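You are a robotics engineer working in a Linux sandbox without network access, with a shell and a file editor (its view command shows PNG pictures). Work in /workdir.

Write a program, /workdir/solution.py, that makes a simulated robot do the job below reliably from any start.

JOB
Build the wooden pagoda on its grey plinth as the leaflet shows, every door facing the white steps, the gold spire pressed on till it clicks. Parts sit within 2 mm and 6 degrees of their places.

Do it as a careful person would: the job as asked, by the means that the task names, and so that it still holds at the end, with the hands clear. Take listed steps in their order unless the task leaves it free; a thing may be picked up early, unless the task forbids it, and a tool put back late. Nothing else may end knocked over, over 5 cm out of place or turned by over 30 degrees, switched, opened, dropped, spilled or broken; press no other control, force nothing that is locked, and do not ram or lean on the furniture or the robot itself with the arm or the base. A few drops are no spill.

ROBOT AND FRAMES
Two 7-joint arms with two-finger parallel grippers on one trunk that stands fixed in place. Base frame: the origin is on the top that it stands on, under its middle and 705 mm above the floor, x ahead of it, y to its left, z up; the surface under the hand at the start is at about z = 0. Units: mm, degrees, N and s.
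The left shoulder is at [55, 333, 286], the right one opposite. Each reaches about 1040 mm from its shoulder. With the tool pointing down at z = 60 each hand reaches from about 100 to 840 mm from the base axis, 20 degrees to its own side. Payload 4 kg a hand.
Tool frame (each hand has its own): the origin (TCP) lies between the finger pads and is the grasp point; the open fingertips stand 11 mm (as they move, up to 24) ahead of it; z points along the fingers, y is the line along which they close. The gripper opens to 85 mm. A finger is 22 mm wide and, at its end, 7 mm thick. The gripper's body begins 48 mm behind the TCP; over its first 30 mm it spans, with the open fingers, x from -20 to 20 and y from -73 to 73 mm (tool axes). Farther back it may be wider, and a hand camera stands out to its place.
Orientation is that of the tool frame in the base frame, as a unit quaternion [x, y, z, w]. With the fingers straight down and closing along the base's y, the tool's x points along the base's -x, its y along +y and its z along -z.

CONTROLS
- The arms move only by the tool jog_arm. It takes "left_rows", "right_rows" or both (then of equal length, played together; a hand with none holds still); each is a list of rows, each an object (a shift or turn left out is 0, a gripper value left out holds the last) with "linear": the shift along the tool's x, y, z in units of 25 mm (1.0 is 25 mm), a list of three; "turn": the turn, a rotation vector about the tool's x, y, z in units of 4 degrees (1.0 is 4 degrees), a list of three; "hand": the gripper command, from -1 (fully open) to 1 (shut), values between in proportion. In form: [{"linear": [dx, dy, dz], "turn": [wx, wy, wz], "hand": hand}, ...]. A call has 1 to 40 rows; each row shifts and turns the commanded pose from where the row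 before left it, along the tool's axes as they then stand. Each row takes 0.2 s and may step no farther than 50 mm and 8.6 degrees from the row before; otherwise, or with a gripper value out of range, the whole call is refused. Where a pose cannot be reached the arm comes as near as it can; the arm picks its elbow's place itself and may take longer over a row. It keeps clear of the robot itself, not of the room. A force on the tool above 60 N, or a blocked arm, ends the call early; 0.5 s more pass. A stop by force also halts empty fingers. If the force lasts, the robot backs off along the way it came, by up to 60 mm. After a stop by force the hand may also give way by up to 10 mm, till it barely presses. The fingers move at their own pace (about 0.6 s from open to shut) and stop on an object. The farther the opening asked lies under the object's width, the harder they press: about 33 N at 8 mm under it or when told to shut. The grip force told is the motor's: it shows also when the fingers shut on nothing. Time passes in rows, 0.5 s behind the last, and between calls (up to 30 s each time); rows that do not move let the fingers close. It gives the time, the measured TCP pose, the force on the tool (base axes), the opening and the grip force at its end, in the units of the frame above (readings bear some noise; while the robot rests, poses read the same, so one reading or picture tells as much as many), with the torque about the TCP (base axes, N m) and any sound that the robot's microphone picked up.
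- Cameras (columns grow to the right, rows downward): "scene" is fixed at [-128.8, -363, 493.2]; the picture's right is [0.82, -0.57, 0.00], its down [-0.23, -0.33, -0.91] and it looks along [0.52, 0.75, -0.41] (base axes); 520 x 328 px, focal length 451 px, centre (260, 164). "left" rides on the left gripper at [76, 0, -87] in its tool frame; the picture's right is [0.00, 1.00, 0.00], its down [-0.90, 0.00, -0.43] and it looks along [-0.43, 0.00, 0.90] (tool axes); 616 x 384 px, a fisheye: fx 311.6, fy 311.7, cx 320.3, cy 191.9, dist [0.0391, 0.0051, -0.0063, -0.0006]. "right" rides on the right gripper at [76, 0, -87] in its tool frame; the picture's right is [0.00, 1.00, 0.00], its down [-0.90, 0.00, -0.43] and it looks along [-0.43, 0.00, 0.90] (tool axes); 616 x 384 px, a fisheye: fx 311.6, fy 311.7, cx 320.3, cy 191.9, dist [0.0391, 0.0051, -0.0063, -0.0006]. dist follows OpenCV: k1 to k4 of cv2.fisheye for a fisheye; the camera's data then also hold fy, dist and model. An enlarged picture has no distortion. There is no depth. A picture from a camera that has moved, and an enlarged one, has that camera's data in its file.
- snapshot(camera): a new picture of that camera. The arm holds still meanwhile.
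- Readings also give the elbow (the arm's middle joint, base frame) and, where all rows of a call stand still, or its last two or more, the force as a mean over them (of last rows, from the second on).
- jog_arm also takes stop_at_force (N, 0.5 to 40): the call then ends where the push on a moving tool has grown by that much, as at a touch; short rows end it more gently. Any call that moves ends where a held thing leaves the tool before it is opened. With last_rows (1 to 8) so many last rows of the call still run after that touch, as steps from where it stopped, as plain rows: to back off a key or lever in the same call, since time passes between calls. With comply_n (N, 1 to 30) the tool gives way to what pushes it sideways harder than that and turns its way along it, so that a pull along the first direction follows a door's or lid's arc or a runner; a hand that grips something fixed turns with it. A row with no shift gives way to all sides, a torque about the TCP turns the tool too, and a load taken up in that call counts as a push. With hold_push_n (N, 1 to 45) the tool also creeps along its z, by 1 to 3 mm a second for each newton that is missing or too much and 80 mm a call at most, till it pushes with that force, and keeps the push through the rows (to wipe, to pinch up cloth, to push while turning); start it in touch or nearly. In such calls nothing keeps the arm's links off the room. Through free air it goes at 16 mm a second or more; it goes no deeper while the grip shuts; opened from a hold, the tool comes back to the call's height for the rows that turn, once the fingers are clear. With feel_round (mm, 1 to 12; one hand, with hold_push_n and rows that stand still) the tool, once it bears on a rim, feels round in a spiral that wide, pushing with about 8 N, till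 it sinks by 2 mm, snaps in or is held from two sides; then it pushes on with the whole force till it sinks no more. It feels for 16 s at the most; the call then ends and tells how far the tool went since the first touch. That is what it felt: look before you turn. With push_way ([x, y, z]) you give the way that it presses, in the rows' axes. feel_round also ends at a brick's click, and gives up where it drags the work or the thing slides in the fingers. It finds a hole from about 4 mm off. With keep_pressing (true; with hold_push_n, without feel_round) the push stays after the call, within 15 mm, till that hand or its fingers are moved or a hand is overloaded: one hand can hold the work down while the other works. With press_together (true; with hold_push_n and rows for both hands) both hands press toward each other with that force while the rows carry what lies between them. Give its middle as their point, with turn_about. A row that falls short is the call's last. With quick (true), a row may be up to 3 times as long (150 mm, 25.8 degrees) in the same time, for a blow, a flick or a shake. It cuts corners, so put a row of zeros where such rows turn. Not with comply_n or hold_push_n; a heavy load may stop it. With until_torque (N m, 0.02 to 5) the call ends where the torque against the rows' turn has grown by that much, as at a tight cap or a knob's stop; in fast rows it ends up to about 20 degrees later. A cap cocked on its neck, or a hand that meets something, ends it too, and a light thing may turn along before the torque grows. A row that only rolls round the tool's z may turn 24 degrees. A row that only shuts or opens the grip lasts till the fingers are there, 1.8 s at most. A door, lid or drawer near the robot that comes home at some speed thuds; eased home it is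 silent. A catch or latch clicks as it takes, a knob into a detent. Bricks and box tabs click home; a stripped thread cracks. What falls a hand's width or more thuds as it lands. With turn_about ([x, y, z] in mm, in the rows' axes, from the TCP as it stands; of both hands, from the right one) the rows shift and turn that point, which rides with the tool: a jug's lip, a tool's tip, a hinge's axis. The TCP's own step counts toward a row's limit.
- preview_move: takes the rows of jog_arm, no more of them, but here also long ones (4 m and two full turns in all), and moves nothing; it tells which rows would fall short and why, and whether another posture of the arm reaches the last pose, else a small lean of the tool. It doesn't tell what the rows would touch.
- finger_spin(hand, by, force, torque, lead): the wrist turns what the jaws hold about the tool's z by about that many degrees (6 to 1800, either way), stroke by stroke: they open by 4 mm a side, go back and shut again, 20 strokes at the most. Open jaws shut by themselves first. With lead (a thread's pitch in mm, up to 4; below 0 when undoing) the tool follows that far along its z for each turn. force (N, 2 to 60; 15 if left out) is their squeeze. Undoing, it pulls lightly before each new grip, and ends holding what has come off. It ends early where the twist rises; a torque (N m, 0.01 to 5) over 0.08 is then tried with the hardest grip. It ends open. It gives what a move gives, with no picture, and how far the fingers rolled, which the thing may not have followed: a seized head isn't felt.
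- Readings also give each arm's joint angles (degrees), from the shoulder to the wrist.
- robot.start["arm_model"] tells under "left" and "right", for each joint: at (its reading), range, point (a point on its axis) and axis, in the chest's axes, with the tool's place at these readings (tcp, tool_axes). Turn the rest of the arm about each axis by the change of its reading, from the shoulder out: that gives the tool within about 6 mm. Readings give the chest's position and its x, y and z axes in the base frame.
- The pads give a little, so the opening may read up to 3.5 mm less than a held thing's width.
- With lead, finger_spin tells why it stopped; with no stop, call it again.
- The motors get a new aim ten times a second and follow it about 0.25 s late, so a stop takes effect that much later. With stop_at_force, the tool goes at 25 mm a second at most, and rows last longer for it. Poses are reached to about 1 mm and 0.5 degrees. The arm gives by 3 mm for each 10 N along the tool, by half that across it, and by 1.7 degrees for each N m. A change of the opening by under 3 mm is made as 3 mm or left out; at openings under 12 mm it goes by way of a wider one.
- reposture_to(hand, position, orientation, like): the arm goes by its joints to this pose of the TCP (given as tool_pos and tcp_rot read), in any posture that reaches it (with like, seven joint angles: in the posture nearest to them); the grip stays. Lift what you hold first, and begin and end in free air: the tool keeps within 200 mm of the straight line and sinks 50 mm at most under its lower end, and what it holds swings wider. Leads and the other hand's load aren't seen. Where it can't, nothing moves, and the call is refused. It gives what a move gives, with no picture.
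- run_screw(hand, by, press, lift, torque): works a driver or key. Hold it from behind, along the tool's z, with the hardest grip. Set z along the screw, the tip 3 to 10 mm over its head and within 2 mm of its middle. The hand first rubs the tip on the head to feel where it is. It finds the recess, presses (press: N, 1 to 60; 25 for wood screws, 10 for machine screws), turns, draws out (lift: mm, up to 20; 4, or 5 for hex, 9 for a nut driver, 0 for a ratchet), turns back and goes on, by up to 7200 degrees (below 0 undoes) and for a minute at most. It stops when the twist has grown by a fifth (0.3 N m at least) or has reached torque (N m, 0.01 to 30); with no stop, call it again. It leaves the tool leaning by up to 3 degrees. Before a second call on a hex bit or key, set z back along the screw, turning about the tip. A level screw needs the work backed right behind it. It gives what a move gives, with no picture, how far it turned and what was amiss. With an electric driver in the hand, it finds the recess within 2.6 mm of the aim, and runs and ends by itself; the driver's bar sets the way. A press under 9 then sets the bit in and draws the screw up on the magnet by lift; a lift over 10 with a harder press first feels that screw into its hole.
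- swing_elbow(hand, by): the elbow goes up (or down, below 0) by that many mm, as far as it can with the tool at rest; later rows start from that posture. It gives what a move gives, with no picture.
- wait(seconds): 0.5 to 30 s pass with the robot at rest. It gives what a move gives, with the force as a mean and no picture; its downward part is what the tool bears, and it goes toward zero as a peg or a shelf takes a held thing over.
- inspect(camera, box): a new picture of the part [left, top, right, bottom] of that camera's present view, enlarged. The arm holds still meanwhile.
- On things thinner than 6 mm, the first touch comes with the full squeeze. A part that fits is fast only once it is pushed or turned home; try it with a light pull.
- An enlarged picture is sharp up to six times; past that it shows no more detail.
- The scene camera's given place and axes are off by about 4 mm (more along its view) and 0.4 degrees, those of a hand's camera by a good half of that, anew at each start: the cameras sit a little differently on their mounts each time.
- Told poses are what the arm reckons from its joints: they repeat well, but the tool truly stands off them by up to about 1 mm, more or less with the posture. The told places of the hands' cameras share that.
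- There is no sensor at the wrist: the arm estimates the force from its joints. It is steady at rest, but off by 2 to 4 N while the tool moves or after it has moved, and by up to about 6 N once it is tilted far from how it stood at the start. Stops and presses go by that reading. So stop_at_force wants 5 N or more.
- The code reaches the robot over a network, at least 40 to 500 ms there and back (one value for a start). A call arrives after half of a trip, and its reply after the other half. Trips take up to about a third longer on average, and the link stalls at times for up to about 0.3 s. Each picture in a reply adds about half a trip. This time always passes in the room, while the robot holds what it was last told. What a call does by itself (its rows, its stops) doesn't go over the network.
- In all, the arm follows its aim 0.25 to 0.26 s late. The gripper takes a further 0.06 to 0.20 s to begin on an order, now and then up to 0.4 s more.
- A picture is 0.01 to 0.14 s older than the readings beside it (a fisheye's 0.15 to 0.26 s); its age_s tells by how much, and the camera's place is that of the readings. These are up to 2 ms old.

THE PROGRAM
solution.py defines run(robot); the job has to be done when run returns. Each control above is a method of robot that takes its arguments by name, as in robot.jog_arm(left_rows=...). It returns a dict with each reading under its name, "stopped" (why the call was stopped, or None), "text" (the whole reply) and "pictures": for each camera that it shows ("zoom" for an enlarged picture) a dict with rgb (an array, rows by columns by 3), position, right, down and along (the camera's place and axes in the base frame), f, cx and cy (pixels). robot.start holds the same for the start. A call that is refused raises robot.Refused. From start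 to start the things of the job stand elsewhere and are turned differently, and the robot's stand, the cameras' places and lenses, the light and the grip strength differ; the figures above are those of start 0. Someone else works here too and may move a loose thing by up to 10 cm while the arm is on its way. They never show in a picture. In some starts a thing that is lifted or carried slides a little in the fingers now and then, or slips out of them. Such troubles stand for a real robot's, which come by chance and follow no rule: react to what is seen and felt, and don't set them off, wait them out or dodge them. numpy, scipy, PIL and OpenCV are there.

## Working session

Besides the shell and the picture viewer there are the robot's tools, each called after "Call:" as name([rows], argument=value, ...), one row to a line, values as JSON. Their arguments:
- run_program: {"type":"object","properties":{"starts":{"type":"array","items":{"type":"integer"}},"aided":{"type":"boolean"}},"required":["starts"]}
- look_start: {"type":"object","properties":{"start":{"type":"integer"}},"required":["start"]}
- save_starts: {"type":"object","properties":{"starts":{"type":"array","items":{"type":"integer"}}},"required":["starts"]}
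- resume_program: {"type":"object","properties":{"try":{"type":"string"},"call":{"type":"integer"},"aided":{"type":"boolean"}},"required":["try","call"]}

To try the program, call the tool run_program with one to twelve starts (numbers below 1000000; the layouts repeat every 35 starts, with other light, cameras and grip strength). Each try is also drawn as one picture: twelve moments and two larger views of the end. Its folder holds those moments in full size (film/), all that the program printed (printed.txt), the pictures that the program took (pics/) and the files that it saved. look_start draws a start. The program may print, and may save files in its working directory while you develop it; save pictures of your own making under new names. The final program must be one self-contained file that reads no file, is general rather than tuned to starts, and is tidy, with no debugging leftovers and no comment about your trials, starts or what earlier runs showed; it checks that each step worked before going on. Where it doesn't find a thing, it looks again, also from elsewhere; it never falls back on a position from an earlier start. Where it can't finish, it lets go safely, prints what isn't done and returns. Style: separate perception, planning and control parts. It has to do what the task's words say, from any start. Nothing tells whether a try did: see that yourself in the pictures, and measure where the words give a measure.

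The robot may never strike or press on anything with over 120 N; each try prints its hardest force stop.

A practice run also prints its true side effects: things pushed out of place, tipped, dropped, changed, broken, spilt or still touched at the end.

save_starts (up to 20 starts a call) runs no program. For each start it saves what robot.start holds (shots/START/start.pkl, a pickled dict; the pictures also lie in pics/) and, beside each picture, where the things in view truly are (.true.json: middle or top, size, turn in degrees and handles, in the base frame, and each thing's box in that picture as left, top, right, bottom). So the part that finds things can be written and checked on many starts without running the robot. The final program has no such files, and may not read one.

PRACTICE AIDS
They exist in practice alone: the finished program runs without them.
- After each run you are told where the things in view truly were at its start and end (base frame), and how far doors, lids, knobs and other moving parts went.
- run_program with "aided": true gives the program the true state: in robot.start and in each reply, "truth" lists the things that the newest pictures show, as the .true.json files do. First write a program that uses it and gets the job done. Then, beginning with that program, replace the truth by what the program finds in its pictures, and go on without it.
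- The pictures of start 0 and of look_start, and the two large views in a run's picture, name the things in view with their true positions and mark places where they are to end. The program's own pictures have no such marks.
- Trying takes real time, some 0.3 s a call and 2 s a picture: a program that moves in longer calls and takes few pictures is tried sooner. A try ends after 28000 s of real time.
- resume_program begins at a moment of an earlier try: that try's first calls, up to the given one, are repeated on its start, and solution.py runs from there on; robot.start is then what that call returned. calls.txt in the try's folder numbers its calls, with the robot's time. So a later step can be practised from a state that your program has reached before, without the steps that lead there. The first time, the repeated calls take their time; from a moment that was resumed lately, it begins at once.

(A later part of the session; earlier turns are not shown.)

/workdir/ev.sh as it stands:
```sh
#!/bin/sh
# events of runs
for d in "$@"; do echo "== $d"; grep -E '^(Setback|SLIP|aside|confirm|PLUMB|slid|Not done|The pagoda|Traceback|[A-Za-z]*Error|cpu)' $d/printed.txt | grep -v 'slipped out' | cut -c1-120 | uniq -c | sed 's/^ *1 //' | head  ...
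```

Call:
run_program(starts=[64,65,66,67,68,69], aided=true)

```text
start 64: the program ran to its end; ended at 1456 s after 754 calls; force stops 0; side effects: none; picture: runs/024_start64/film.png
truly, at the start (base frame, mm): pagoda plinth middle [215.0, 335.0, 17.0], turned 170.0 degrees; large pagoda storey middle [189.0, 557.0, 28.0], turned -3.0 degrees; large pagoda roof middle [256.0, 686.0, 24.0], turned -77.0 degrees; medium pagoda storey middle [187.0, 165.0, 28.0], turned -172.0 degrees; medium pagoda roof middle [287.0, 125.0, 24.0], turned -93.0 degrees; small pagoda storey middle [187.0, 81.0, 28.0], turned -104.0 degrees; small pagoda roof middle [289.0, 559.0, 24.0], turned -75.0 degrees; pagoda spire middle [164.0, 650.0, 26.0], turned -83.0 degrees; yellow stacking ring middle [450.0, -25.0, 61.0], turned -90.0 degrees; orange stacking ring middle [450.0, -25.0, 43.0], turned -90.0 degrees; red stacking ring middle [450.0, -25.0, 25.0], turned -90.0 degrees; green stacking ring middle [315.0, -15.0, 9.0], turned -90.0 degrees; ring stacker middle [450.0, -25.0, 72.0], turned -90.0 degrees; wooden play tray middle [243.0, 125.0, 7.0], turned -90.0 degrees; leaflet middle [495.0, 275.0, 133.0], turned -98.0 degrees; blue stacking ring middle [235.0, -70.0, 9.0], turned -90.0 degrees
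truly, at the end (base frame, mm): pagoda plinth middle [215.0, 335.0, 17.0], turned 170.0 degrees; large pagoda storey middle [214.0, 330.0, 46.0], turned 169.0 degrees; large pagoda roof middle [214.0, 330.0, 76.0], turned -12.0 degrees; medium pagoda storey middle [214.0, 331.0, 106.0], turned 168.0 degrees; medium pagoda roof middle [215.0, 331.0, 136.0], turned -102.0 degrees; small pagoda storey middle [214.0, 331.0, 166.0], turned 168.0 degrees; small pagoda roof middle [214.0, 332.0, 196.0], turned -102.0 degrees; pagoda spire middle [214.0, 332.0, 226.0], turned 43.0 degrees; leaflet middle [495.0, 275.0, 133.0], turned -98.0 degrees; wooden play tray middle [243.0, 125.0, 7.0], turned -90.0 degrees; green stacking ring middle [315.0, -15.0, 9.0], turned -90.0 degrees; yellow stacking ring middle [450.0, -25.0, 61.0], turned -90.0 degrees; orange stacking ring middle [450.0, -25.0, 43.0], turned -90.0 degrees; red stacking ring middle [450.0, -25.0, 25.0], turned -90.0 degrees; ring stacker middle [450.0, -25.0, 72.0], turned -90.0 degrees
truly, parts that move: shape sorter lid turns from 0 (shut) to 115 (open) degrees: -0 at the start, -0 to -0 on the way, -0 at the end; top grey drawer slides from 0 (shut) to 296 (open) mm: 0 at the start, 0 to 0 on the way, 0 at the end; music box drum turns from 0 (shut) to 360 (open) degrees: -0 at the start, -0 to -0 on the way, -0 at the end; music box crank turns from 0 (shut) to 360 (open) degrees: -0 at the start, -0 to -0 on the way, -0 at the end
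y as much as was asked; the commanded pose now lies on the row's line, as far along as the tool got
lowered spire [0.36 0.26 1.49]
  reply 1416.5 snap stopped in row 10 (left hand): the force on the tool changed by as much as was asked; the commanded pose now lies on the row's line, as far along as the tool got
pressed 16 [ 1.61  0.19 -0.6 ] 14.8
located spire [[214.7 332.1 208. ] y168.8 t0.5 c0.92 a0.93 v1.00] change [1.6 0.8 2. ]
SEATED spire [0.7 0.7 2.4] 1.0
The pagoda is built.
cpu 609

start 65: the program ran to its end; ended at 1342 s after 632 calls; force stops 0; side effects: pagoda medium roof was dropped, not set down; pagoda medium storey was dropped, not set down; picture: runs/024_start65/film.png
truly, at the start (base frame, mm): pagoda plinth middle [226.0, 483.0, 17.0], turned -1.0 degrees; large pagoda storey middle [182.0, 702.0, 28.0], turned -7.0 degrees; large pagoda roof middle [257.0, 826.0, 24.0], turned -81.0 degrees; medium pagoda storey middle [183.0, 328.0, 28.0], turned -168.0 degrees; medium pagoda roof middle [285.0, 296.0, 24.0], turned -89.0 degrees; small pagoda storey middle [189.0, 245.0, 28.0], turned -100.0 degrees; small pagoda roof middle [282.0, 697.0, 24.0], turned -79.0 degrees; pagoda spire middle [163.0, 796.0, 26.0], turned -87.0 degrees; yellow stacking ring middle [450.0, 125.0, 61.0], turned -90.0 degrees; orange stacking ring middle [450.0, 125.0, 43.0], turned -90.0 degrees; shape sorter lid middle [413.0, -65.0, 89.0], turned to -0.0 degrees (shut 0.0, open 115.0); leaflet middle [508.0, 469.0, 133.0], turned -81.0 degrees; red stacking ring middle [450.0, 125.0, 25.0], turned -90.0 degrees; ring stacker middle [450.0, 125.0, 72.0], turned -90.0 degrees; shape sorter box middle [415.0, -65.0, 43.0], turned -90.0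 degrees; green stacking ring middle [315.0, 135.0, 9.0], turned -90.0 degrees
truly, at the end (base frame, mm): pagoda plinth middle [226.0, 483.0, 17.0], turned -1.0 degrees; large pagoda storey middle [226.0, 487.0, 46.0], turned -1.0 degrees; large pagoda roof middle [227.0, 488.0, 76.0], turned -91.0 degrees; medium pagoda storey middle [227.0, 488.0, 106.0], turned -1.0 degrees; medium pagoda roof middle [227.0, 487.0, 136.0], turned -1.0 degrees; small pagoda storey middle [227.0, 487.0, 166.0], turned -1.0 degrees; small pagoda roof middle [227.0, 487.0, 196.0], turned 179.0 degrees; pagoda spire middle [227.0, 487.0, 226.0], turned -81.0 degrees; wooden play tray middle [241.0, 292.0, 7.0], turned -86.0 degrees; leaflet middle [508.0, 469.0, 133.0], turned -81.0 degrees; green stacking ring middle [315.0, 135.0, 9.0], turned -90.0 degrees; yellow stacking ring middle [450.0, 125.0, 61.0], turned -90.0 degrees; orange stacking ring middle [450.0, 125.0, 43.0], turned -90.0 degrees; red stacking ring middle [450.0, 125.0, 25.0], turned -90.0 degrees; ring stacker middle [450.0, 125.0, 72.0], turned -90.0 degrees; blue stacking ring middle [235.0, 80.0, 9.0], turned -90.0 degrees
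truly, parts that move: shape sorter lid turns from 0 (shut) to 115 (open) degrees: -0 at the start, -0 to -0 on the way, -0 at the end; music box crank turns from 0 (shut) to 360 (open) degrees: -0 at the start, -0 to -0 on the way, -0 at the end; music box drum turns from 0 (shut) to 360 (open) degrees: -0 at the start, -0 to -0 on the way, -0 at the end; left birch drawer slides from 0 (shut) to 304 (open) mm: 0 at the start, 0 to 0 on the way, 0 at the end
ver error [-0.41 -0.05 11.09]
  reply 1299.3 snap stopped in row 10 (left hand): the force on the tool changed by as much as was asked; the commanded pose now lies on the row's line, as far along as the tool got
lowered spire [0.37 0.73 2.69]
held spire [[227.3 487.5 206.7] y-1.7 t0.7 c0.95 a1.00 v0.72] change [-0.1 -0.   0. ] [ 0.1 -0.8  0. ]
located spire [[227.3 487.6 207.1] y-5.4 t0.8 c0.98 a0.91 v1.00] change [ 1.5  2.  -0.2]
SEATED spire [0.3 1.  3.4] -4.0
The pagoda is built.
cpu 664

start 66: the program ran to its end; ended at 840 s after 444 calls; force stops 0; side effects: none; picture: runs/024_start66/film.png
truly, at the start (base frame, mm): pagoda plinth middle [203.0, -93.0, 17.0], turned 120.0 degrees; large pagoda storey middle [183.0, 121.0, 28.0], turned -12.0 degrees; large pagoda roof middle [269.0, 238.0, 24.0], turned -86.0 degrees; medium pagoda storey middle [175.0, -260.0, 28.0], turned -165.0 degrees; medium pagoda roof middle [279.0, -288.0, 24.0], turned -86.0 degrees; small pagoda storey middle [185.0, -343.0, 28.0], turned -97.0 degrees; small pagoda roof middle [282.0, 108.0, 24.0], turned -84.0 degrees; pagoda spire middle [172.0, 217.0, 26.0], turned -92.0 degrees; leaflet middle [524.0, -155.0, 133.0], turned -91.0 degrees; teal fish ball middle [428.0, 234.0, 52.0], turned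 -90.0 degrees; green and orange spiky ball middle [529.0, 219.0, 59.0], turned 11.0 degrees; yellow stacking ring middle [450.0, -475.0, 61.0], turned -90.0 degrees; grey plush raccoon middle [669.0, 176.0, 90.0]; orange stacking ring middle [450.0, -475.0, 43.0], turned -90.0 degrees; clear scalloped dish middle [481.0, 258.0, 15.0], turned -90.0 degrees; pink and blue spiky ball middle [485.0, 319.0, 59.0], turned 13.0 degrees
truly, at the end (base frame, mm): pagoda plinth middle [203.0, -93.0, 17.0], turned 120.0 degrees; large pagoda storey middle [199.0, -96.0, 46.0], turned 120.0 degrees; large pagoda roof middle [199.0, -96.0, 76.0], turned -150.0 degrees; medium pagoda storey middle [200.0, -96.0, 106.0], turned 120.0 degrees; medium pagoda roof middle [200.0, -96.0, 136.0], turned -60.0 degrees; small pagoda storey middle [200.0, -96.0, 166.0], turned 120.0 degrees; small pagoda roof middle [241.0, -13.0, 15.0], turned 77.0 degrees; pagoda spire middle [172.0, 217.0, 26.0], turned -92.0 degrees; curtain middle [481.0, 494.0, 681.0], its own corners [[750.0, 534.0, 9.0], [244.0, 393.0, 10.0], [290.0, 404.0, 1655.0], [743.0, 535.0, 1655.0]], 2% lying open
ack: no hand can take the small roof as it lies.
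lead 0.89 small roof [[244.3  -2.2  24.2] y-11.9 t136.3 c0.99 a0.99 v1.00]
confirm small roof [[243.8  -0.5  25.6] y-12.9 t136.2 c0.99 a1.00 v1.00]
Setback: no hand can take the small roof as it lies.
lead 0.83 small roof [[243.8  -0.4  25.5] y-13.1 t136.1 c1.00 a1.00 v1.00]
confirm small roof [[242.6   0.8  24.1] y-12.7 t136.4 c0.99 a0.99 v1.00]
Setback: no hand can take the small roof as it lies.
Not done: the small roof, the spire.
cpu 248

start 67: the program ran to its end; ended at 822 s after 410 calls; force stops 0; side effects: none; picture: runs/024_start67/film.png
truly, at the start (base frame, mm): pagoda plinth middle [302.0, -61.0, 17.0], turned -42.0 degrees; large pagoda storey middle [237.0, 148.0, 28.0], turned -15.0 degrees; large pagoda roof middle [329.0, 260.0, 24.0], turned -89.0 degrees; medium pagoda storey middle [262.0, -219.0, 28.0], turned -169.0 degrees; medium pagoda roof middle [364.0, -253.0, 24.0], turned -90.0 degrees; small pagoda storey middle [266.0, -303.0, 28.0], turned -101.0 degrees; small pagoda roof middle [336.0, 129.0, 24.0], turned -87.0 degrees; pagoda spire middle [231.0, 243.0, 26.0], turned -95.0 degrees; leaflet middle [577.0, -124.0, 133.0], turned -88.0 degrees; teal fish ball middle [478.0, 284.0, 52.0], turned -90.0 degrees; yellow stacking ring middle [500.0, -425.0, 61.0], turned -90.0 degrees; green and orange spiky ball middle [579.0, 269.0, 59.0], turned 11.0 degrees; orange stacking ring middle [500.0, -425.0, 43.0], turned -90.0 degrees; pink and blue spiky ball middle [535.0, 369.0, 59.0], turned 13.0 degrees; wooden play tray middle [292.0, 198.0, 7.0], turned -95.0 degrees; red stacking ring middle [500.0, -425.0, 25.0], turned -90.0 degrees
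truly, at the end (base frame, mm): pagoda plinth middle [302.0, -62.0, 17.0], turned -42.0 degrees; large pagoda storey middle [306.0, -59.0, 46.0], turned -42.0 degrees; large pagoda roof middle [306.0, -59.0, 76.0], turned -132.0 degrees; medium pagoda storey middle [306.0, -59.0, 106.0], turned -43.0 degrees; medium pagoda roof middle [306.0, -59.0, 136.0], turned -43.0 degrees; small pagoda storey middle [306.0, -59.0, 166.0], turned -43.0 degrees; small pagoda roof middle [305.0, -59.0, 196.0], turned -133.0 degrees; pagoda spire middle [305.0, -59.0, 226.0], turned 149.0 degrees; leaflet middle [577.0, -124.0, 133.0], turned -88.0 degrees; wooden play tray middle [320.0, -256.0, 7.0], turned -87.0 degrees; green stacking ring middle [365.0, -415.0, 9.0], turned -90.0 degrees; yellow stacking ring middle [500.0, -425.0, 61.0], turned -90.0 degrees; orange stacking ring middle [500.0, -425.0, 43.0], turned -90.0 degrees; red stacking ring middle [500.0, -425.0, 25.0], turned -90.0 degrees; ring stacker middle [500.0, -425.0, 72.0], turned -90.0 degrees; blue stacking ring middle [285.0, -470.0, 9.0], turned -90.0 degrees
truly, parts that move: left birch drawer slides from 0 (shut) to 304 (open) mm: 0 at the start, 0 to 0 on the way, 0 at the end
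-0.]
held spire [[303.1 -60.1 226.7] y167.1 t0.3 c0.99 a1.00 v0.75] change [-0.  0.  0.] [-0. -0.  0.]
hover error [ 0.87  0.93 11.29]
  reply 766.2 snap stopped in row 12 (right hand): the force on the tool changed by as much as was asked; the commanded pose now lies on the row's line, as far along as the tool got
lowered spire [1.19 0.11 0.49]
located spire [[304.2 -59.  208.3] y167.2 t0.8 c0.95 a0.92 v1.00] change [0.5 0.6 1.4]
SEATED spire [0.3 0.5 2.6] 30.0
The pagoda is built.
cpu 118

start 68: the program ran to its end; ended at 1853 s after 789 calls; force stops 0; side effects: none; picture: runs/024_start68/film.png
truly, at the start (base frame, mm): pagoda plinth middle [354.0, 460.0, 17.0], turned -172.0 degrees; large pagoda storey middle [217.0, 691.0, 28.0], turned -19.0 degrees; large pagoda roof middle [317.0, 796.0, 24.0], turned -93.0 degrees; medium pagoda storey middle [240.0, 295.0, 28.0], turned -177.0 degrees; medium pagoda roof middle [336.0, 247.0, 24.0], turned -98.0 degrees; small pagoda storey middle [233.0, 211.0, 28.0], turned -109.0 degrees; small pagoda roof middle [314.0, 665.0, 24.0], turned -91.0 degrees; pagoda spire middle [218.0, 787.0, 26.0], turned -99.0 degrees; yellow stacking ring middle [500.0, 75.0, 61.0], turned -90.0 degrees; green stacking ring middle [365.0, 85.0, 9.0], turned -90.0 degrees; orange stacking ring middle [500.0, 75.0, 43.0], turned -90.0 degrees; blue stacking ring middle [285.0, 30.0, 9.0], turned -90.0 degrees; red stacking ring middle [500.0, 75.0, 25.0], turned -90.0 degrees; red cube block middle [330.0, -40.0, 16.0], turned -90.0 degrees; ring stacker middle [500.0, 75.0, 72.0], turned -90.0 degrees; shape sorter lid middle [463.0, -115.0, 89.0], turned to -0.0 degrees (shut 0.0, open 115.0)
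truly, at the end (base frame, mm): pagoda plinth middle [354.0, 460.0, 17.0], turned -172.0 degrees; large pagoda storey middle [355.0, 455.0, 46.0], turned -172.0 degrees; large pagoda roof middle [356.0, 455.0, 76.0], turned -172.0 degrees; medium pagoda storey middle [356.0, 455.0, 106.0], turned -172.0 degrees; medium pagoda roof middle [356.0, 455.0, 136.0], turned -82.0 degrees; small pagoda storey middle [356.0, 455.0, 166.0], turned -172.0 degrees; small pagoda roof middle [356.0, 455.0, 196.0], turned -172.0 degrees; pagoda spire middle [356.0, 455.0, 226.0], turned -82.0 degrees; leaflet middle [591.0, 374.0, 133.0], turned -87.0 degrees; wooden play tray middle [292.0, 250.0, 7.0], turned -95.0 degrees; yellow stacking ring middle [500.0, 75.0, 61.0], turned -90.0 degrees; orange stacking ring middle [500.0, 75.0, 43.0], turned -90.0 degrees; green stacking ring middle [365.0, 85.0, 9.0], turned -90.0 degrees; red stacking ring middle [500.0, 75.0, 25.0], turned -90.0 degrees; ring stacker middle [500.0, 75.0, 72.0], turned -90.0 degrees; blue stacking ring middle [285.0, 30.0, 9.0], turned -90.0 degrees
truly, parts that move: shape sorter lid turns from 0 (shut) to 115 (open) degrees: -0 at the start, -0 to -0 on the way, -0 at the end; music box crank turns from 0 (shut) to 360 (open) degrees: -0 at the start, -0 to -0 on the way, -0 at the end; music box drum turns from 0 (shut) to 360 (open) degrees: -0 at the start, -0 to -0 on the way, -0 at the end; small spray bottle trigger turns from 0 (shut) to 20 (open) degrees: -0 at the start, -0 to -0 on the way, -0 at the end
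by as much as was asked; the commanded pose now lies on the row's line, as far along as the tool got
lowered spire [0.53 0.43 1.67]
  reply 1803.3 snap stopped in row 10 (left hand): the force on the tool changed by as much as was asked; the commanded pose now lies on the row's line, as far along as the tool got
pressed 16 [1.54 0.17 0.56] 15.6
located spire [[356.7 454.9 207.3] y-20.3 t0.9 c0.97 a0.98 v1.00] change [2.3 1.4 0.8]
SEATED spire [1.4 1.3 2.4] -29.4
The pagoda is built.
cpu 584

start 69: the program ran to its end; ended at 577 s after 334 calls; force stops 0; side effects: none; picture: runs/024_start69/film.png
truly, at the start (base frame, mm): pagoda plinth middle [282.0, 473.0, 17.0], turned 155.0 degrees; large pagoda storey middle [235.0, 694.0, 28.0], turned -6.0 degrees; large pagoda roof middle [309.0, 818.0, 24.0], turned -80.0 degrees; medium pagoda storey middle [247.0, 314.0, 28.0], turned -171.0 degrees; medium pagoda roof middle [348.0, 276.0, 24.0], turned -92.0 degrees; small pagoda storey middle [249.0, 230.0, 28.0], turned -103.0 degrees; small pagoda roof middle [335.0, 690.0, 24.0], turned -78.0 degrees; pagoda spire middle [215.0, 788.0, 26.0], turned -86.0 degrees; shape sorter lid middle [463.0, -65.0, 89.0], turned to -0.0 degrees (shut 0.0, open 115.0); yellow stacking ring middle [500.0, 125.0, 61.0], turned -90.0 degrees; wooden play tray middle [281.0, 751.0, 7.0], turned -86.0 degrees; orange stacking ring middle [500.0, 125.0, 43.0], turned -90.0 degrees; red cube block middle [330.0, 10.0, 16.0], turned -90.0 degrees; green stacking ring middle [365.0, 135.0, 9.0], turned -90.0 degrees; blue stacking ring middle [285.0, 80.0, 9.0], turned -90.0 degrees; red stacking ring middle [500.0, 125.0, 25.0], turned -90.0 degrees
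truly, at the end (base frame, mm): pagoda plinth middle [282.0, 473.0, 17.0], turned 155.0 degrees; large pagoda storey middle [280.0, 469.0, 46.0], turned 155.0 degrees; large pagoda roof middle [280.0, 468.0, 76.0], turned -25.0 degrees; medium pagoda storey middle [281.0, 468.0, 106.0], turned 155.0 degrees; medium pagoda roof middle [280.0, 468.0, 136.0], turned -115.0 degrees; small pagoda storey middle [280.0, 468.0, 166.0], turned 155.0 degrees; small pagoda roof middle [280.0, 467.0, 196.0], turned -24.0 degrees; pagoda spire middle [280.0, 467.0, 226.0], turned -112.0 degrees; wooden play tray middle [304.0, 275.0, 7.0], turned -89.0 degrees; leaflet middle [559.0, 424.0, 133.0], turned -80.0 degrees; green stacking ring middle [365.0, 135.0, 9.0], turned -90.0 degrees; yellow stacking ring middle [500.0, 125.0, 61.0], turned -90.0 degrees; orange stacking ring middle [500.0, 125.0, 43.0], turned -90.0 degrees; red stacking ring middle [500.0, 125.0, 25.0], turned -90.0 degrees; ring stacker middle [500.0, 125.0, 72.0], turned -90.0 degrees; blue stacking ring middle [285.0, 80.0, 9.0], turned -90.0 degrees
truly, parts that move: shape sorter lid turns from 0 (shut) to 115 (open) degrees: -0 at the start, -0 to -0 on the way, -0 at the end; music box drum turns from 0 (shut) to 360 (open) degrees: -0 at the start, -0 to -0 on the way, -0 at the end; music box crank turns from 0 (shut) to 360 (open) degrees: -0 at the start, -0 to -0 on the way, -0 at the end; left birch drawer slides from 0 (shut) to 304 (open) mm: 0 at the start, 0 to 0 on the way, 0 at the end
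s much as was asked; the commanded pose now lies on the row's line, as far along as the tool got
pressed 16 [1.72 1.69 1.8 ] 15.6
  reply 527.5 snap stopped in row 17 (left hand): the force on the tool changed by as much as was asked; the commanded pose now lies on the row's line, as far along as the tool got
pressed 24 [ 1.16  1.83 -1.8 ] 15.6
located spire [[281.  466.6 208.7] y-24.8 t0.7 c0.83 a0.97 v1.00] change [0.3 0.5 4.6]
SEATED spire [-0.4 -0.5  3.3] 0.3
The pagoda is built.
cpu 78
```

```bash
cd /workdir && N=45 ./ev.sh runs/024* | cut -c1-100; python t12.py runs/024* | grep -v ^runs
```

```text
== runs/024_start64
aside large storey [188. 557.   5.] -94 0
SLIP large roof [266. 586.  79.]
confirm large roof [[258.3 599.2  21.9] y-171.3 t21.7 c0.93 a0.88 v1.00]
SLIP medium storey [194. 201.  57.]
confirm medium storey [[195.8 197.    9.4] y92.8 t15.0 c0.48 a0.99 v1.00]
confirm medium storey [[498.5 759.7  42.6] y35.8 t106.4 c0.40 a0.59 v1.00]
Setback: the medium storey is nowhere to be seen.
confirm medium storey [[196.1 198.   10.7] y2.7 t15.0 c0.95 a0.99 v1.00]
SLIP medium roof [201. 257. 155.]
confirm medium roof [[157.9 261.   30.3] y-23.3 t47.3 c0.72 a0.96 v0.97]
SLIP small storey [201. 190.  99.]
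confirm small storey [[238.7 -10.5  -1.2] y145.8 t0.4 c0.86 a0.98 v1.00]
PLUMB [0.5 0.9 0. ]
slid [-0.1  0.  -0. ]
PLUMB [-0.1  0.8  0. ]
SLIP spire [238. 460. 197.]
confirm spire [[237.8 457.8   9.1] y-53.1 t90.1 c0.74 a0.98 v1.00]
aside spire [198. 573.  15.] -27 91
aside spire [200. 572.  15.] -32 90
aside spire [201. 571.  15.] -35 90
aside spire [182. 574.  15.] 22 90
aside spire [289. 559.   5.] -166 0
The pagoda is built.
cpu 609
== runs/024_start65
SLIP large storey [238. 466.  75.]
confirm large storey [[245.6 416.8  11.3] y13.9 t26.9 c0.66 a0.99 v0.97]
aside large storey [182. 702.   5.] 83 0
aside medium storey [184. 701.   5.] -8 0
SLIP medium storey [184. 700. 114.]
confirm medium storey [[181.  691.1   4.1] y-7.5 t0.6 c0.89 a0.99 v1.00]
SLIP medium roof [284. 295. 137.]
confirm medium roof [[285.5 294.7   5.2] y90.8 t0.4 c0.95 a1.00 v1.00]
Setback: the fingers met something on their way to the medium roof.
SLIP small storey [252. 376. 132.]
confirm small storey [[295.6 407.5  43.7] y138.6 t167.0 c0.88 a1.00 v1.00]
aside small storey [194. 236.  51.] 75 167
aside small storey [263. 254.  33.] -117 105
aside small storey [183. 702.  12.] -38 20
SLIP small roof [283. 697.  84.]
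confirm small roof [[284.1 696.6   4.4] y-79.2 t0.6 c0.95 a0.98 v1.00]
PLUMB [1.5 0.6 0. ]
slid [-0.1  0.1 -0.5]
PLUMB [0.6 0.7 0. ]
SLIP spire [218. 715. 135.]
confirm spire [[218.7 720.6  26.3] y157.3 t166.9 c0.89 a0.81 v1.00]
Setback: the spire is nowhere to be seen.
confirm spire [[218.3 715.9   6.7] y-2.3 t0.9 c0.94 a0.96 v1.00]
The pagoda is built.
cpu 664
== runs/024_start66
SLIP large storey [219.  54.  55.]
confirm large storey [[218.2  64.1   8.6] y-68.4 t8.2 c0.98 a0.99 v1.00]
SLIP large roof [200. -94.  77.]
confirm large roof [[208.5 -88.8  54.9] y-61.1 t37.6 c0.55 a0.54 v0.94]
confirm large roof [[530.2 224.7  64.4] y-176.7 t162.2 c0.68 a0.46 v1.00]
confirm large roof [[199.6 -94.3  56.8] y-60.3 t0.4 c0.94 a0.98 v1.00]
SLIP medium roof [ 273. -280.   60.]
confirm medium roof [[ 273.4 -281.     4.4] y-85.7 t0.5 c0.97 a0.99 v1.00]
SLIP small storey [ 251. -170.  153.]
confirm small storey [[ 251. -178.   -2.] y-111.2 t0.2 c0.88 a0.96 v1.00]
SLIP small roof [235.  28. 176.]
confirm small roof [[242.3  -1.9  24.9] y-12.2 t136.7 c0.99 a1.00 v1.00]
Setback: no hand can take the small roof as it lies.
confirm small roof [[243.5  -0.8  25.1] y-10.6 t135.5 c1.00 a1.00 v1.00]
Setback: no hand can take the small roof as it lies.
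confirm small roof [[243.7  -0.4  24.8] y-13.5 t135.2 c1.00 a1.00 v1.00]
Setback: no hand can take the small roof as it lies.
confirm small roof [[243.8  -0.2  25.7] y-11.9 t136.6 c0.99 a0.99 v1.00]
Setback: no hand can take the small roof as it lies.
confirm small roof [[243.3   0.   25.7] y-10.9 t136.6 c0.99 a1.00 v1.00]
Setback: no hand can take the small roof as it lies.
confirm small roof [[243.8  -0.5  25.6] y-12.9 t136.2 c0.99 a1.00 v1.00]
Setback: no hand can take the small roof as it lies.
confirm small roof [[242.6   0.8  24.1] y-12.7 t136.4 c0.99 a0.99 v1.00]
Setback: no hand can take the small roof as it lies.
Not done: the small roof, the spire.
cpu 248
== runs/024_start67
Setback: row 1 steps farther than a row can; nothing moved.
SLIP large roof [304.  50. 114.]
confirm large roof [[296.   50.   16.7] y156.5 t9.5 c0.98 a1.00 v0.99]
SLIP small storey [ 269. -284.   56.]
confirm small storey [[ 274.2 -281.3    4.4] y174.7 t0.2 c0.97 a1.00 v1.00]
SLIP small roof [340. 121. 180.]
confirm small roof [[337.1 120.2   4.3] y-98.2 t0.3 c0.93 a0.97 v1.00]
PLUMB [ 0.3 -0.8  0. ]
SLIP spire [262. 180. 120.]
confirm spire [[340.1 132.8  12.8] y-110.9 t88.8 c0.93 a0.92 v1.00]
aside spire [211. 250.  15.] 70 91
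aside spire [230. 243.   5.] 180 0
The pagoda is built.
cpu 118
== runs/024_start68
SLIP large storey [314. 487.  61.]
confirm large storey [[241.8 546.   41.1] y22.8 t179.7 c0.96 a1.00 v1.00]
aside large storey [218. 691.  48.] 163 180
aside large storey [205. 695.  40.] -19 105
aside large storey [219. 692.  13.] 161 20
Setback: the large roof is not between the fingers.
SLIP medium storey [311. 395. 121.]
confirm medium storey [[229.2 369.1  38.8] y86.6 t145.0 c0.91 a1.00 v1.00]
aside medium storey [232. 687.  37.] -110 105
aside medium storey [286. 795.  13.] -124 20
SLIP medium roof [334. 246. 108.]
confirm medium roof [[334.8 242.3   5.1] y-12.5 t0.3 c0.97 a1.00 v1.00]
SLIP small storey [231. 212. 174.]
confirm small storey [[230.3 211.6   3.3] y74.3 t0.4 c0.92 a0.97 v1.00]
SLIP small roof [356. 454. 209.]
confirm small roof [[556.5 210.   19.2] y92.6 t117.7 c0.87 a0.98 v1.00]
confirm small roof [[557.9 200.7  30.8] y-23.2 t126.1 c0.41 a0.42 v0.97]
confirm small roof [[418.7 420.   51.9] y-73.6 t101.9 c0.17 a0.24 v0.83]
Setback: the small roof is nowhere to be seen.
confirm small roof [[537.8 205.6  49.9] y99.2 t109.2 c0.73 a0.66 v1.00]
confirm small roof [[354.8 453.  176.8] y-170.7 t0.4 c0.94 a0.96 v1.00]
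PLUMB [ 0.8 -1.   0. ]
slid [-0.3  0.1 -0.4]
PLUMB [ 0.1 -0.8  0. ]
SLIP spire [302. 465. 237.]
confirm spire [[275.5 461.3  13. ] y-80.8 t105.9 c0.74 a0.99 v1.00]
Setback: no hand can take the spire as it lies.
confirm spire [[276.  461.1  12.2] y-82.6 t104.7 c0.80 a0.99 v1.00]
Setback: no hand can take the spire as it lies.
confirm spire [[276.6 461.   11.6] y-80.1 t103.8 c0.74 a0.99 v1.00]
Setback: no hand can take the spire as it lies.
confirm spire [[276.5 459.7  11. ] y-77.2 t104.9 c0.77 a0.95 v1.00]
aside spire [214. 213.  18.] 90 105
aside spire [231. 211.   4.] -106 0
The pagoda is built.
cpu 584
== runs/024_start69
SLIP large storey [256. 633.  52.]
confirm large storey [[251.8 642.9   9.8] y-69.6 t7.8 c0.97 a1.00 v1.00]
SLIP large roof [375. 565. 113.]
confirm large roof [[369.5 560.    7.4] y38.4 t5.8 c0.85 a0.99 v1.00]
SLIP medium roof [348. 276.  57.]
confirm medium roof [[347.  273.5   5.8] y-1.8 t0.1 c0.97 a0.96 v1.00]
PLUMB [ 1.1 -2.2  0. ]
slid [ 0.1  0.2 -0.1]
PLUMB [ 0.8 -0.6  0. ]
The pagoda is built.
cpu 78
0 mean 5 [-0.  -0.2  0.7  0.6  0.1  0.9] lateral [0.1 0.  0.8 0.9 0.3 1.1] top 1.1 scatter [0.9 0.9]
0 mean 5 [ 0.3  0.5  0.   0.4 -0.1  0.4] lateral [ 0.1  0.9 -0.2  0.8 -0.3  0.9] top 0.9 scatter [1.1 1.3]
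0 mean 6 [ 0.8 -0.1  0.6 -0.6  0.1 -0.5] lateral [ 0.7  0.   0.7 -0.7 -0.  -0.6] top 0.6 scatter [0.3 0.6]
0 mean 5 [ 0.5 -0.6  0.4 -1.   1.  -0.2] lateral [ 0.7 -0.4  0.4 -0.5  1.1 -0.1] top 1.1 scatter [0.4 0.4]
0 mean 6 [ 0.5 -0.7  0.3 -1.2  0.1 -1.7] lateral [ 0.3 -0.6  0.2 -1.2  0.2 -1.7] top 1.7 scatter [0.4 0.3]
```

```bash
cd /workdir && for d in runs/02[34]*; do awk '/^lead/{l=$0} /^confirm/{split(l,a,"] y"); split($0,b,"] y"); print substr(a[1],6,22), a[2], "->", b[2]}' $d/printed.txt; done | sed 's/\[\[.* \([-0-9.]* t[0-9.]* c[-0-9.]* a[0-9.]* v[0-9.]*\] ->\)/ \1/' | awk '{for(i=1;i<=NF;i++) if($i~/^a[01]/ && substr($i,2)<0.9) {print; break}}' | cut -c1-120; grep -B14 -m1 'confirm small roof \[\[556' runs/024_start68/printed.txt | cut -c1-100 | grep -v '^ *$'
```

```text
0.68 medium storey  -17.5 t138.1 c0.70 a0.67 v1.00] -> -14.4 t116.8 c0.71 a0.75 v1.00]
0.69 medium storey  102.6 t65.2 c0.71 a0.70 v1.00] -> 122.3 t79.2 c0.59 a0.73 v1.00]
0.57 medium storey  179.2 t45.4 c0.68 a0.74 v1.00] -> 142.4 t49.4 c0.71 a0.79 v1.00]
0.72 medium storey  -89.4 t90.9 c0.71 a0.73 v1.00] -> -21.6 t85.1 c0.60 a0.65 v1.00]
0.71 medium storey  -42.3 t109.3 c0.71 a0.69 v1.00] -> 4.3 t114.9 c0.60 a0.41 v1.00]
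0.92 spire  77.5 t106.0 c0.93 a0.70 v1.00] -> 47.9 t102.5 c0.00 a0.60 v0.65]
0.94 large roof  -171.4 t21.4 c0.98 a0.98 v1.00] -> -171.3 t21.7 c0.93 a0.88 v1.00]
0.68 medium storey  8.0 t115.9 c0.68 a0.69 v1.00] -> 35.8 t106.4 c0.40 a0.59 v1.00]
0.91 medium roof  90.7 t0.4 c0.95 a0.85 v1.00] -> 90.8 t0.4 c0.95 a1.00 v1.00]
0.99 spire  119.0 t178.8 c0.99 a1.00 v1.00] -> 157.3 t166.9 c0.89 a0.81 v1.00]
0.87 large roof  -61.7 t29.6 c0.71 a0.69 v0.65] -> -61.1 t37.6 c0.55 a0.54 v0.94]
0.74 large roof  -155.8 t167.1 c0.75 a0.68 v1.00] -> -176.7 t162.2 c0.68 a0.46 v1.00]
0.9 small storey  -111.1 t2.6 c0.93 a0.89 v1.00] -> -111.2 t0.2 c0.88 a0.96 v1.00]
0.8 small roof  -11.0 t142.1 c0.75 a0.68 v0.84] -> -23.2 t126.1 c0.41 a0.42 v0.97]
0.85 small roof  -54.2 t111.2 c0.96 a0.89 v0.71] -> -73.6 t101.9 c0.17 a0.24 v0.83]
0.65 small roof  78.6 t114.0 c0.51 a0.85 v1.00] -> 99.2 t109.2 c0.73 a0.66 v1.00]
walls small storey ['door', 'window', 'window', 'window']
SEATED small storey [-0.9  0.4 -0. ] 0.1
plan small roof left lean 0
located small roof [[314.4 663.3   3.5] y-1.3 t0.1 c0.90 a0.92 v1.00] change [ 2.8 -3.1  3.4]
before closing [[314.7 662.8   3.6] y-1.3 t0.3 c0.88 a0.93 v0.84] change [ 0.3 -0.5  0.1]
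held small roof [[314.5 664.2  34.7] y-1.3 t0.4 c0.93 a0.99 v0.71] change [ 1.7 -0.8 -1.2] [ 0.2 -0.
view [-75.  -0. -40.]
located small storey [[355.5 453.7 143.3] y-171.7 t0.0 c0.95 a1.00 v1.00] change [ 0.6 -1.3  0.5]
walls small storey ['door', 'window', 'window', 'window']
held small roof [[281.8 443.6 216.4] y-81.4 t0.6 c0.85 a0.98 v0.72] change [ 0.1  0.1 -0.1] [-0.1  0
TEST DROP
SLIP small roof [356. 454. 209.]
Setback: the small roof slipped out of the fingers.
lead 0.79 small roof [[558.2 181.4  38.8] y112.1 t123.8 c0.87 a0.99 v0.66]
confirm small roof [[556.5 210.   19.2] y92.6 t117.7 c0.87 a0.98 v1.00]
```

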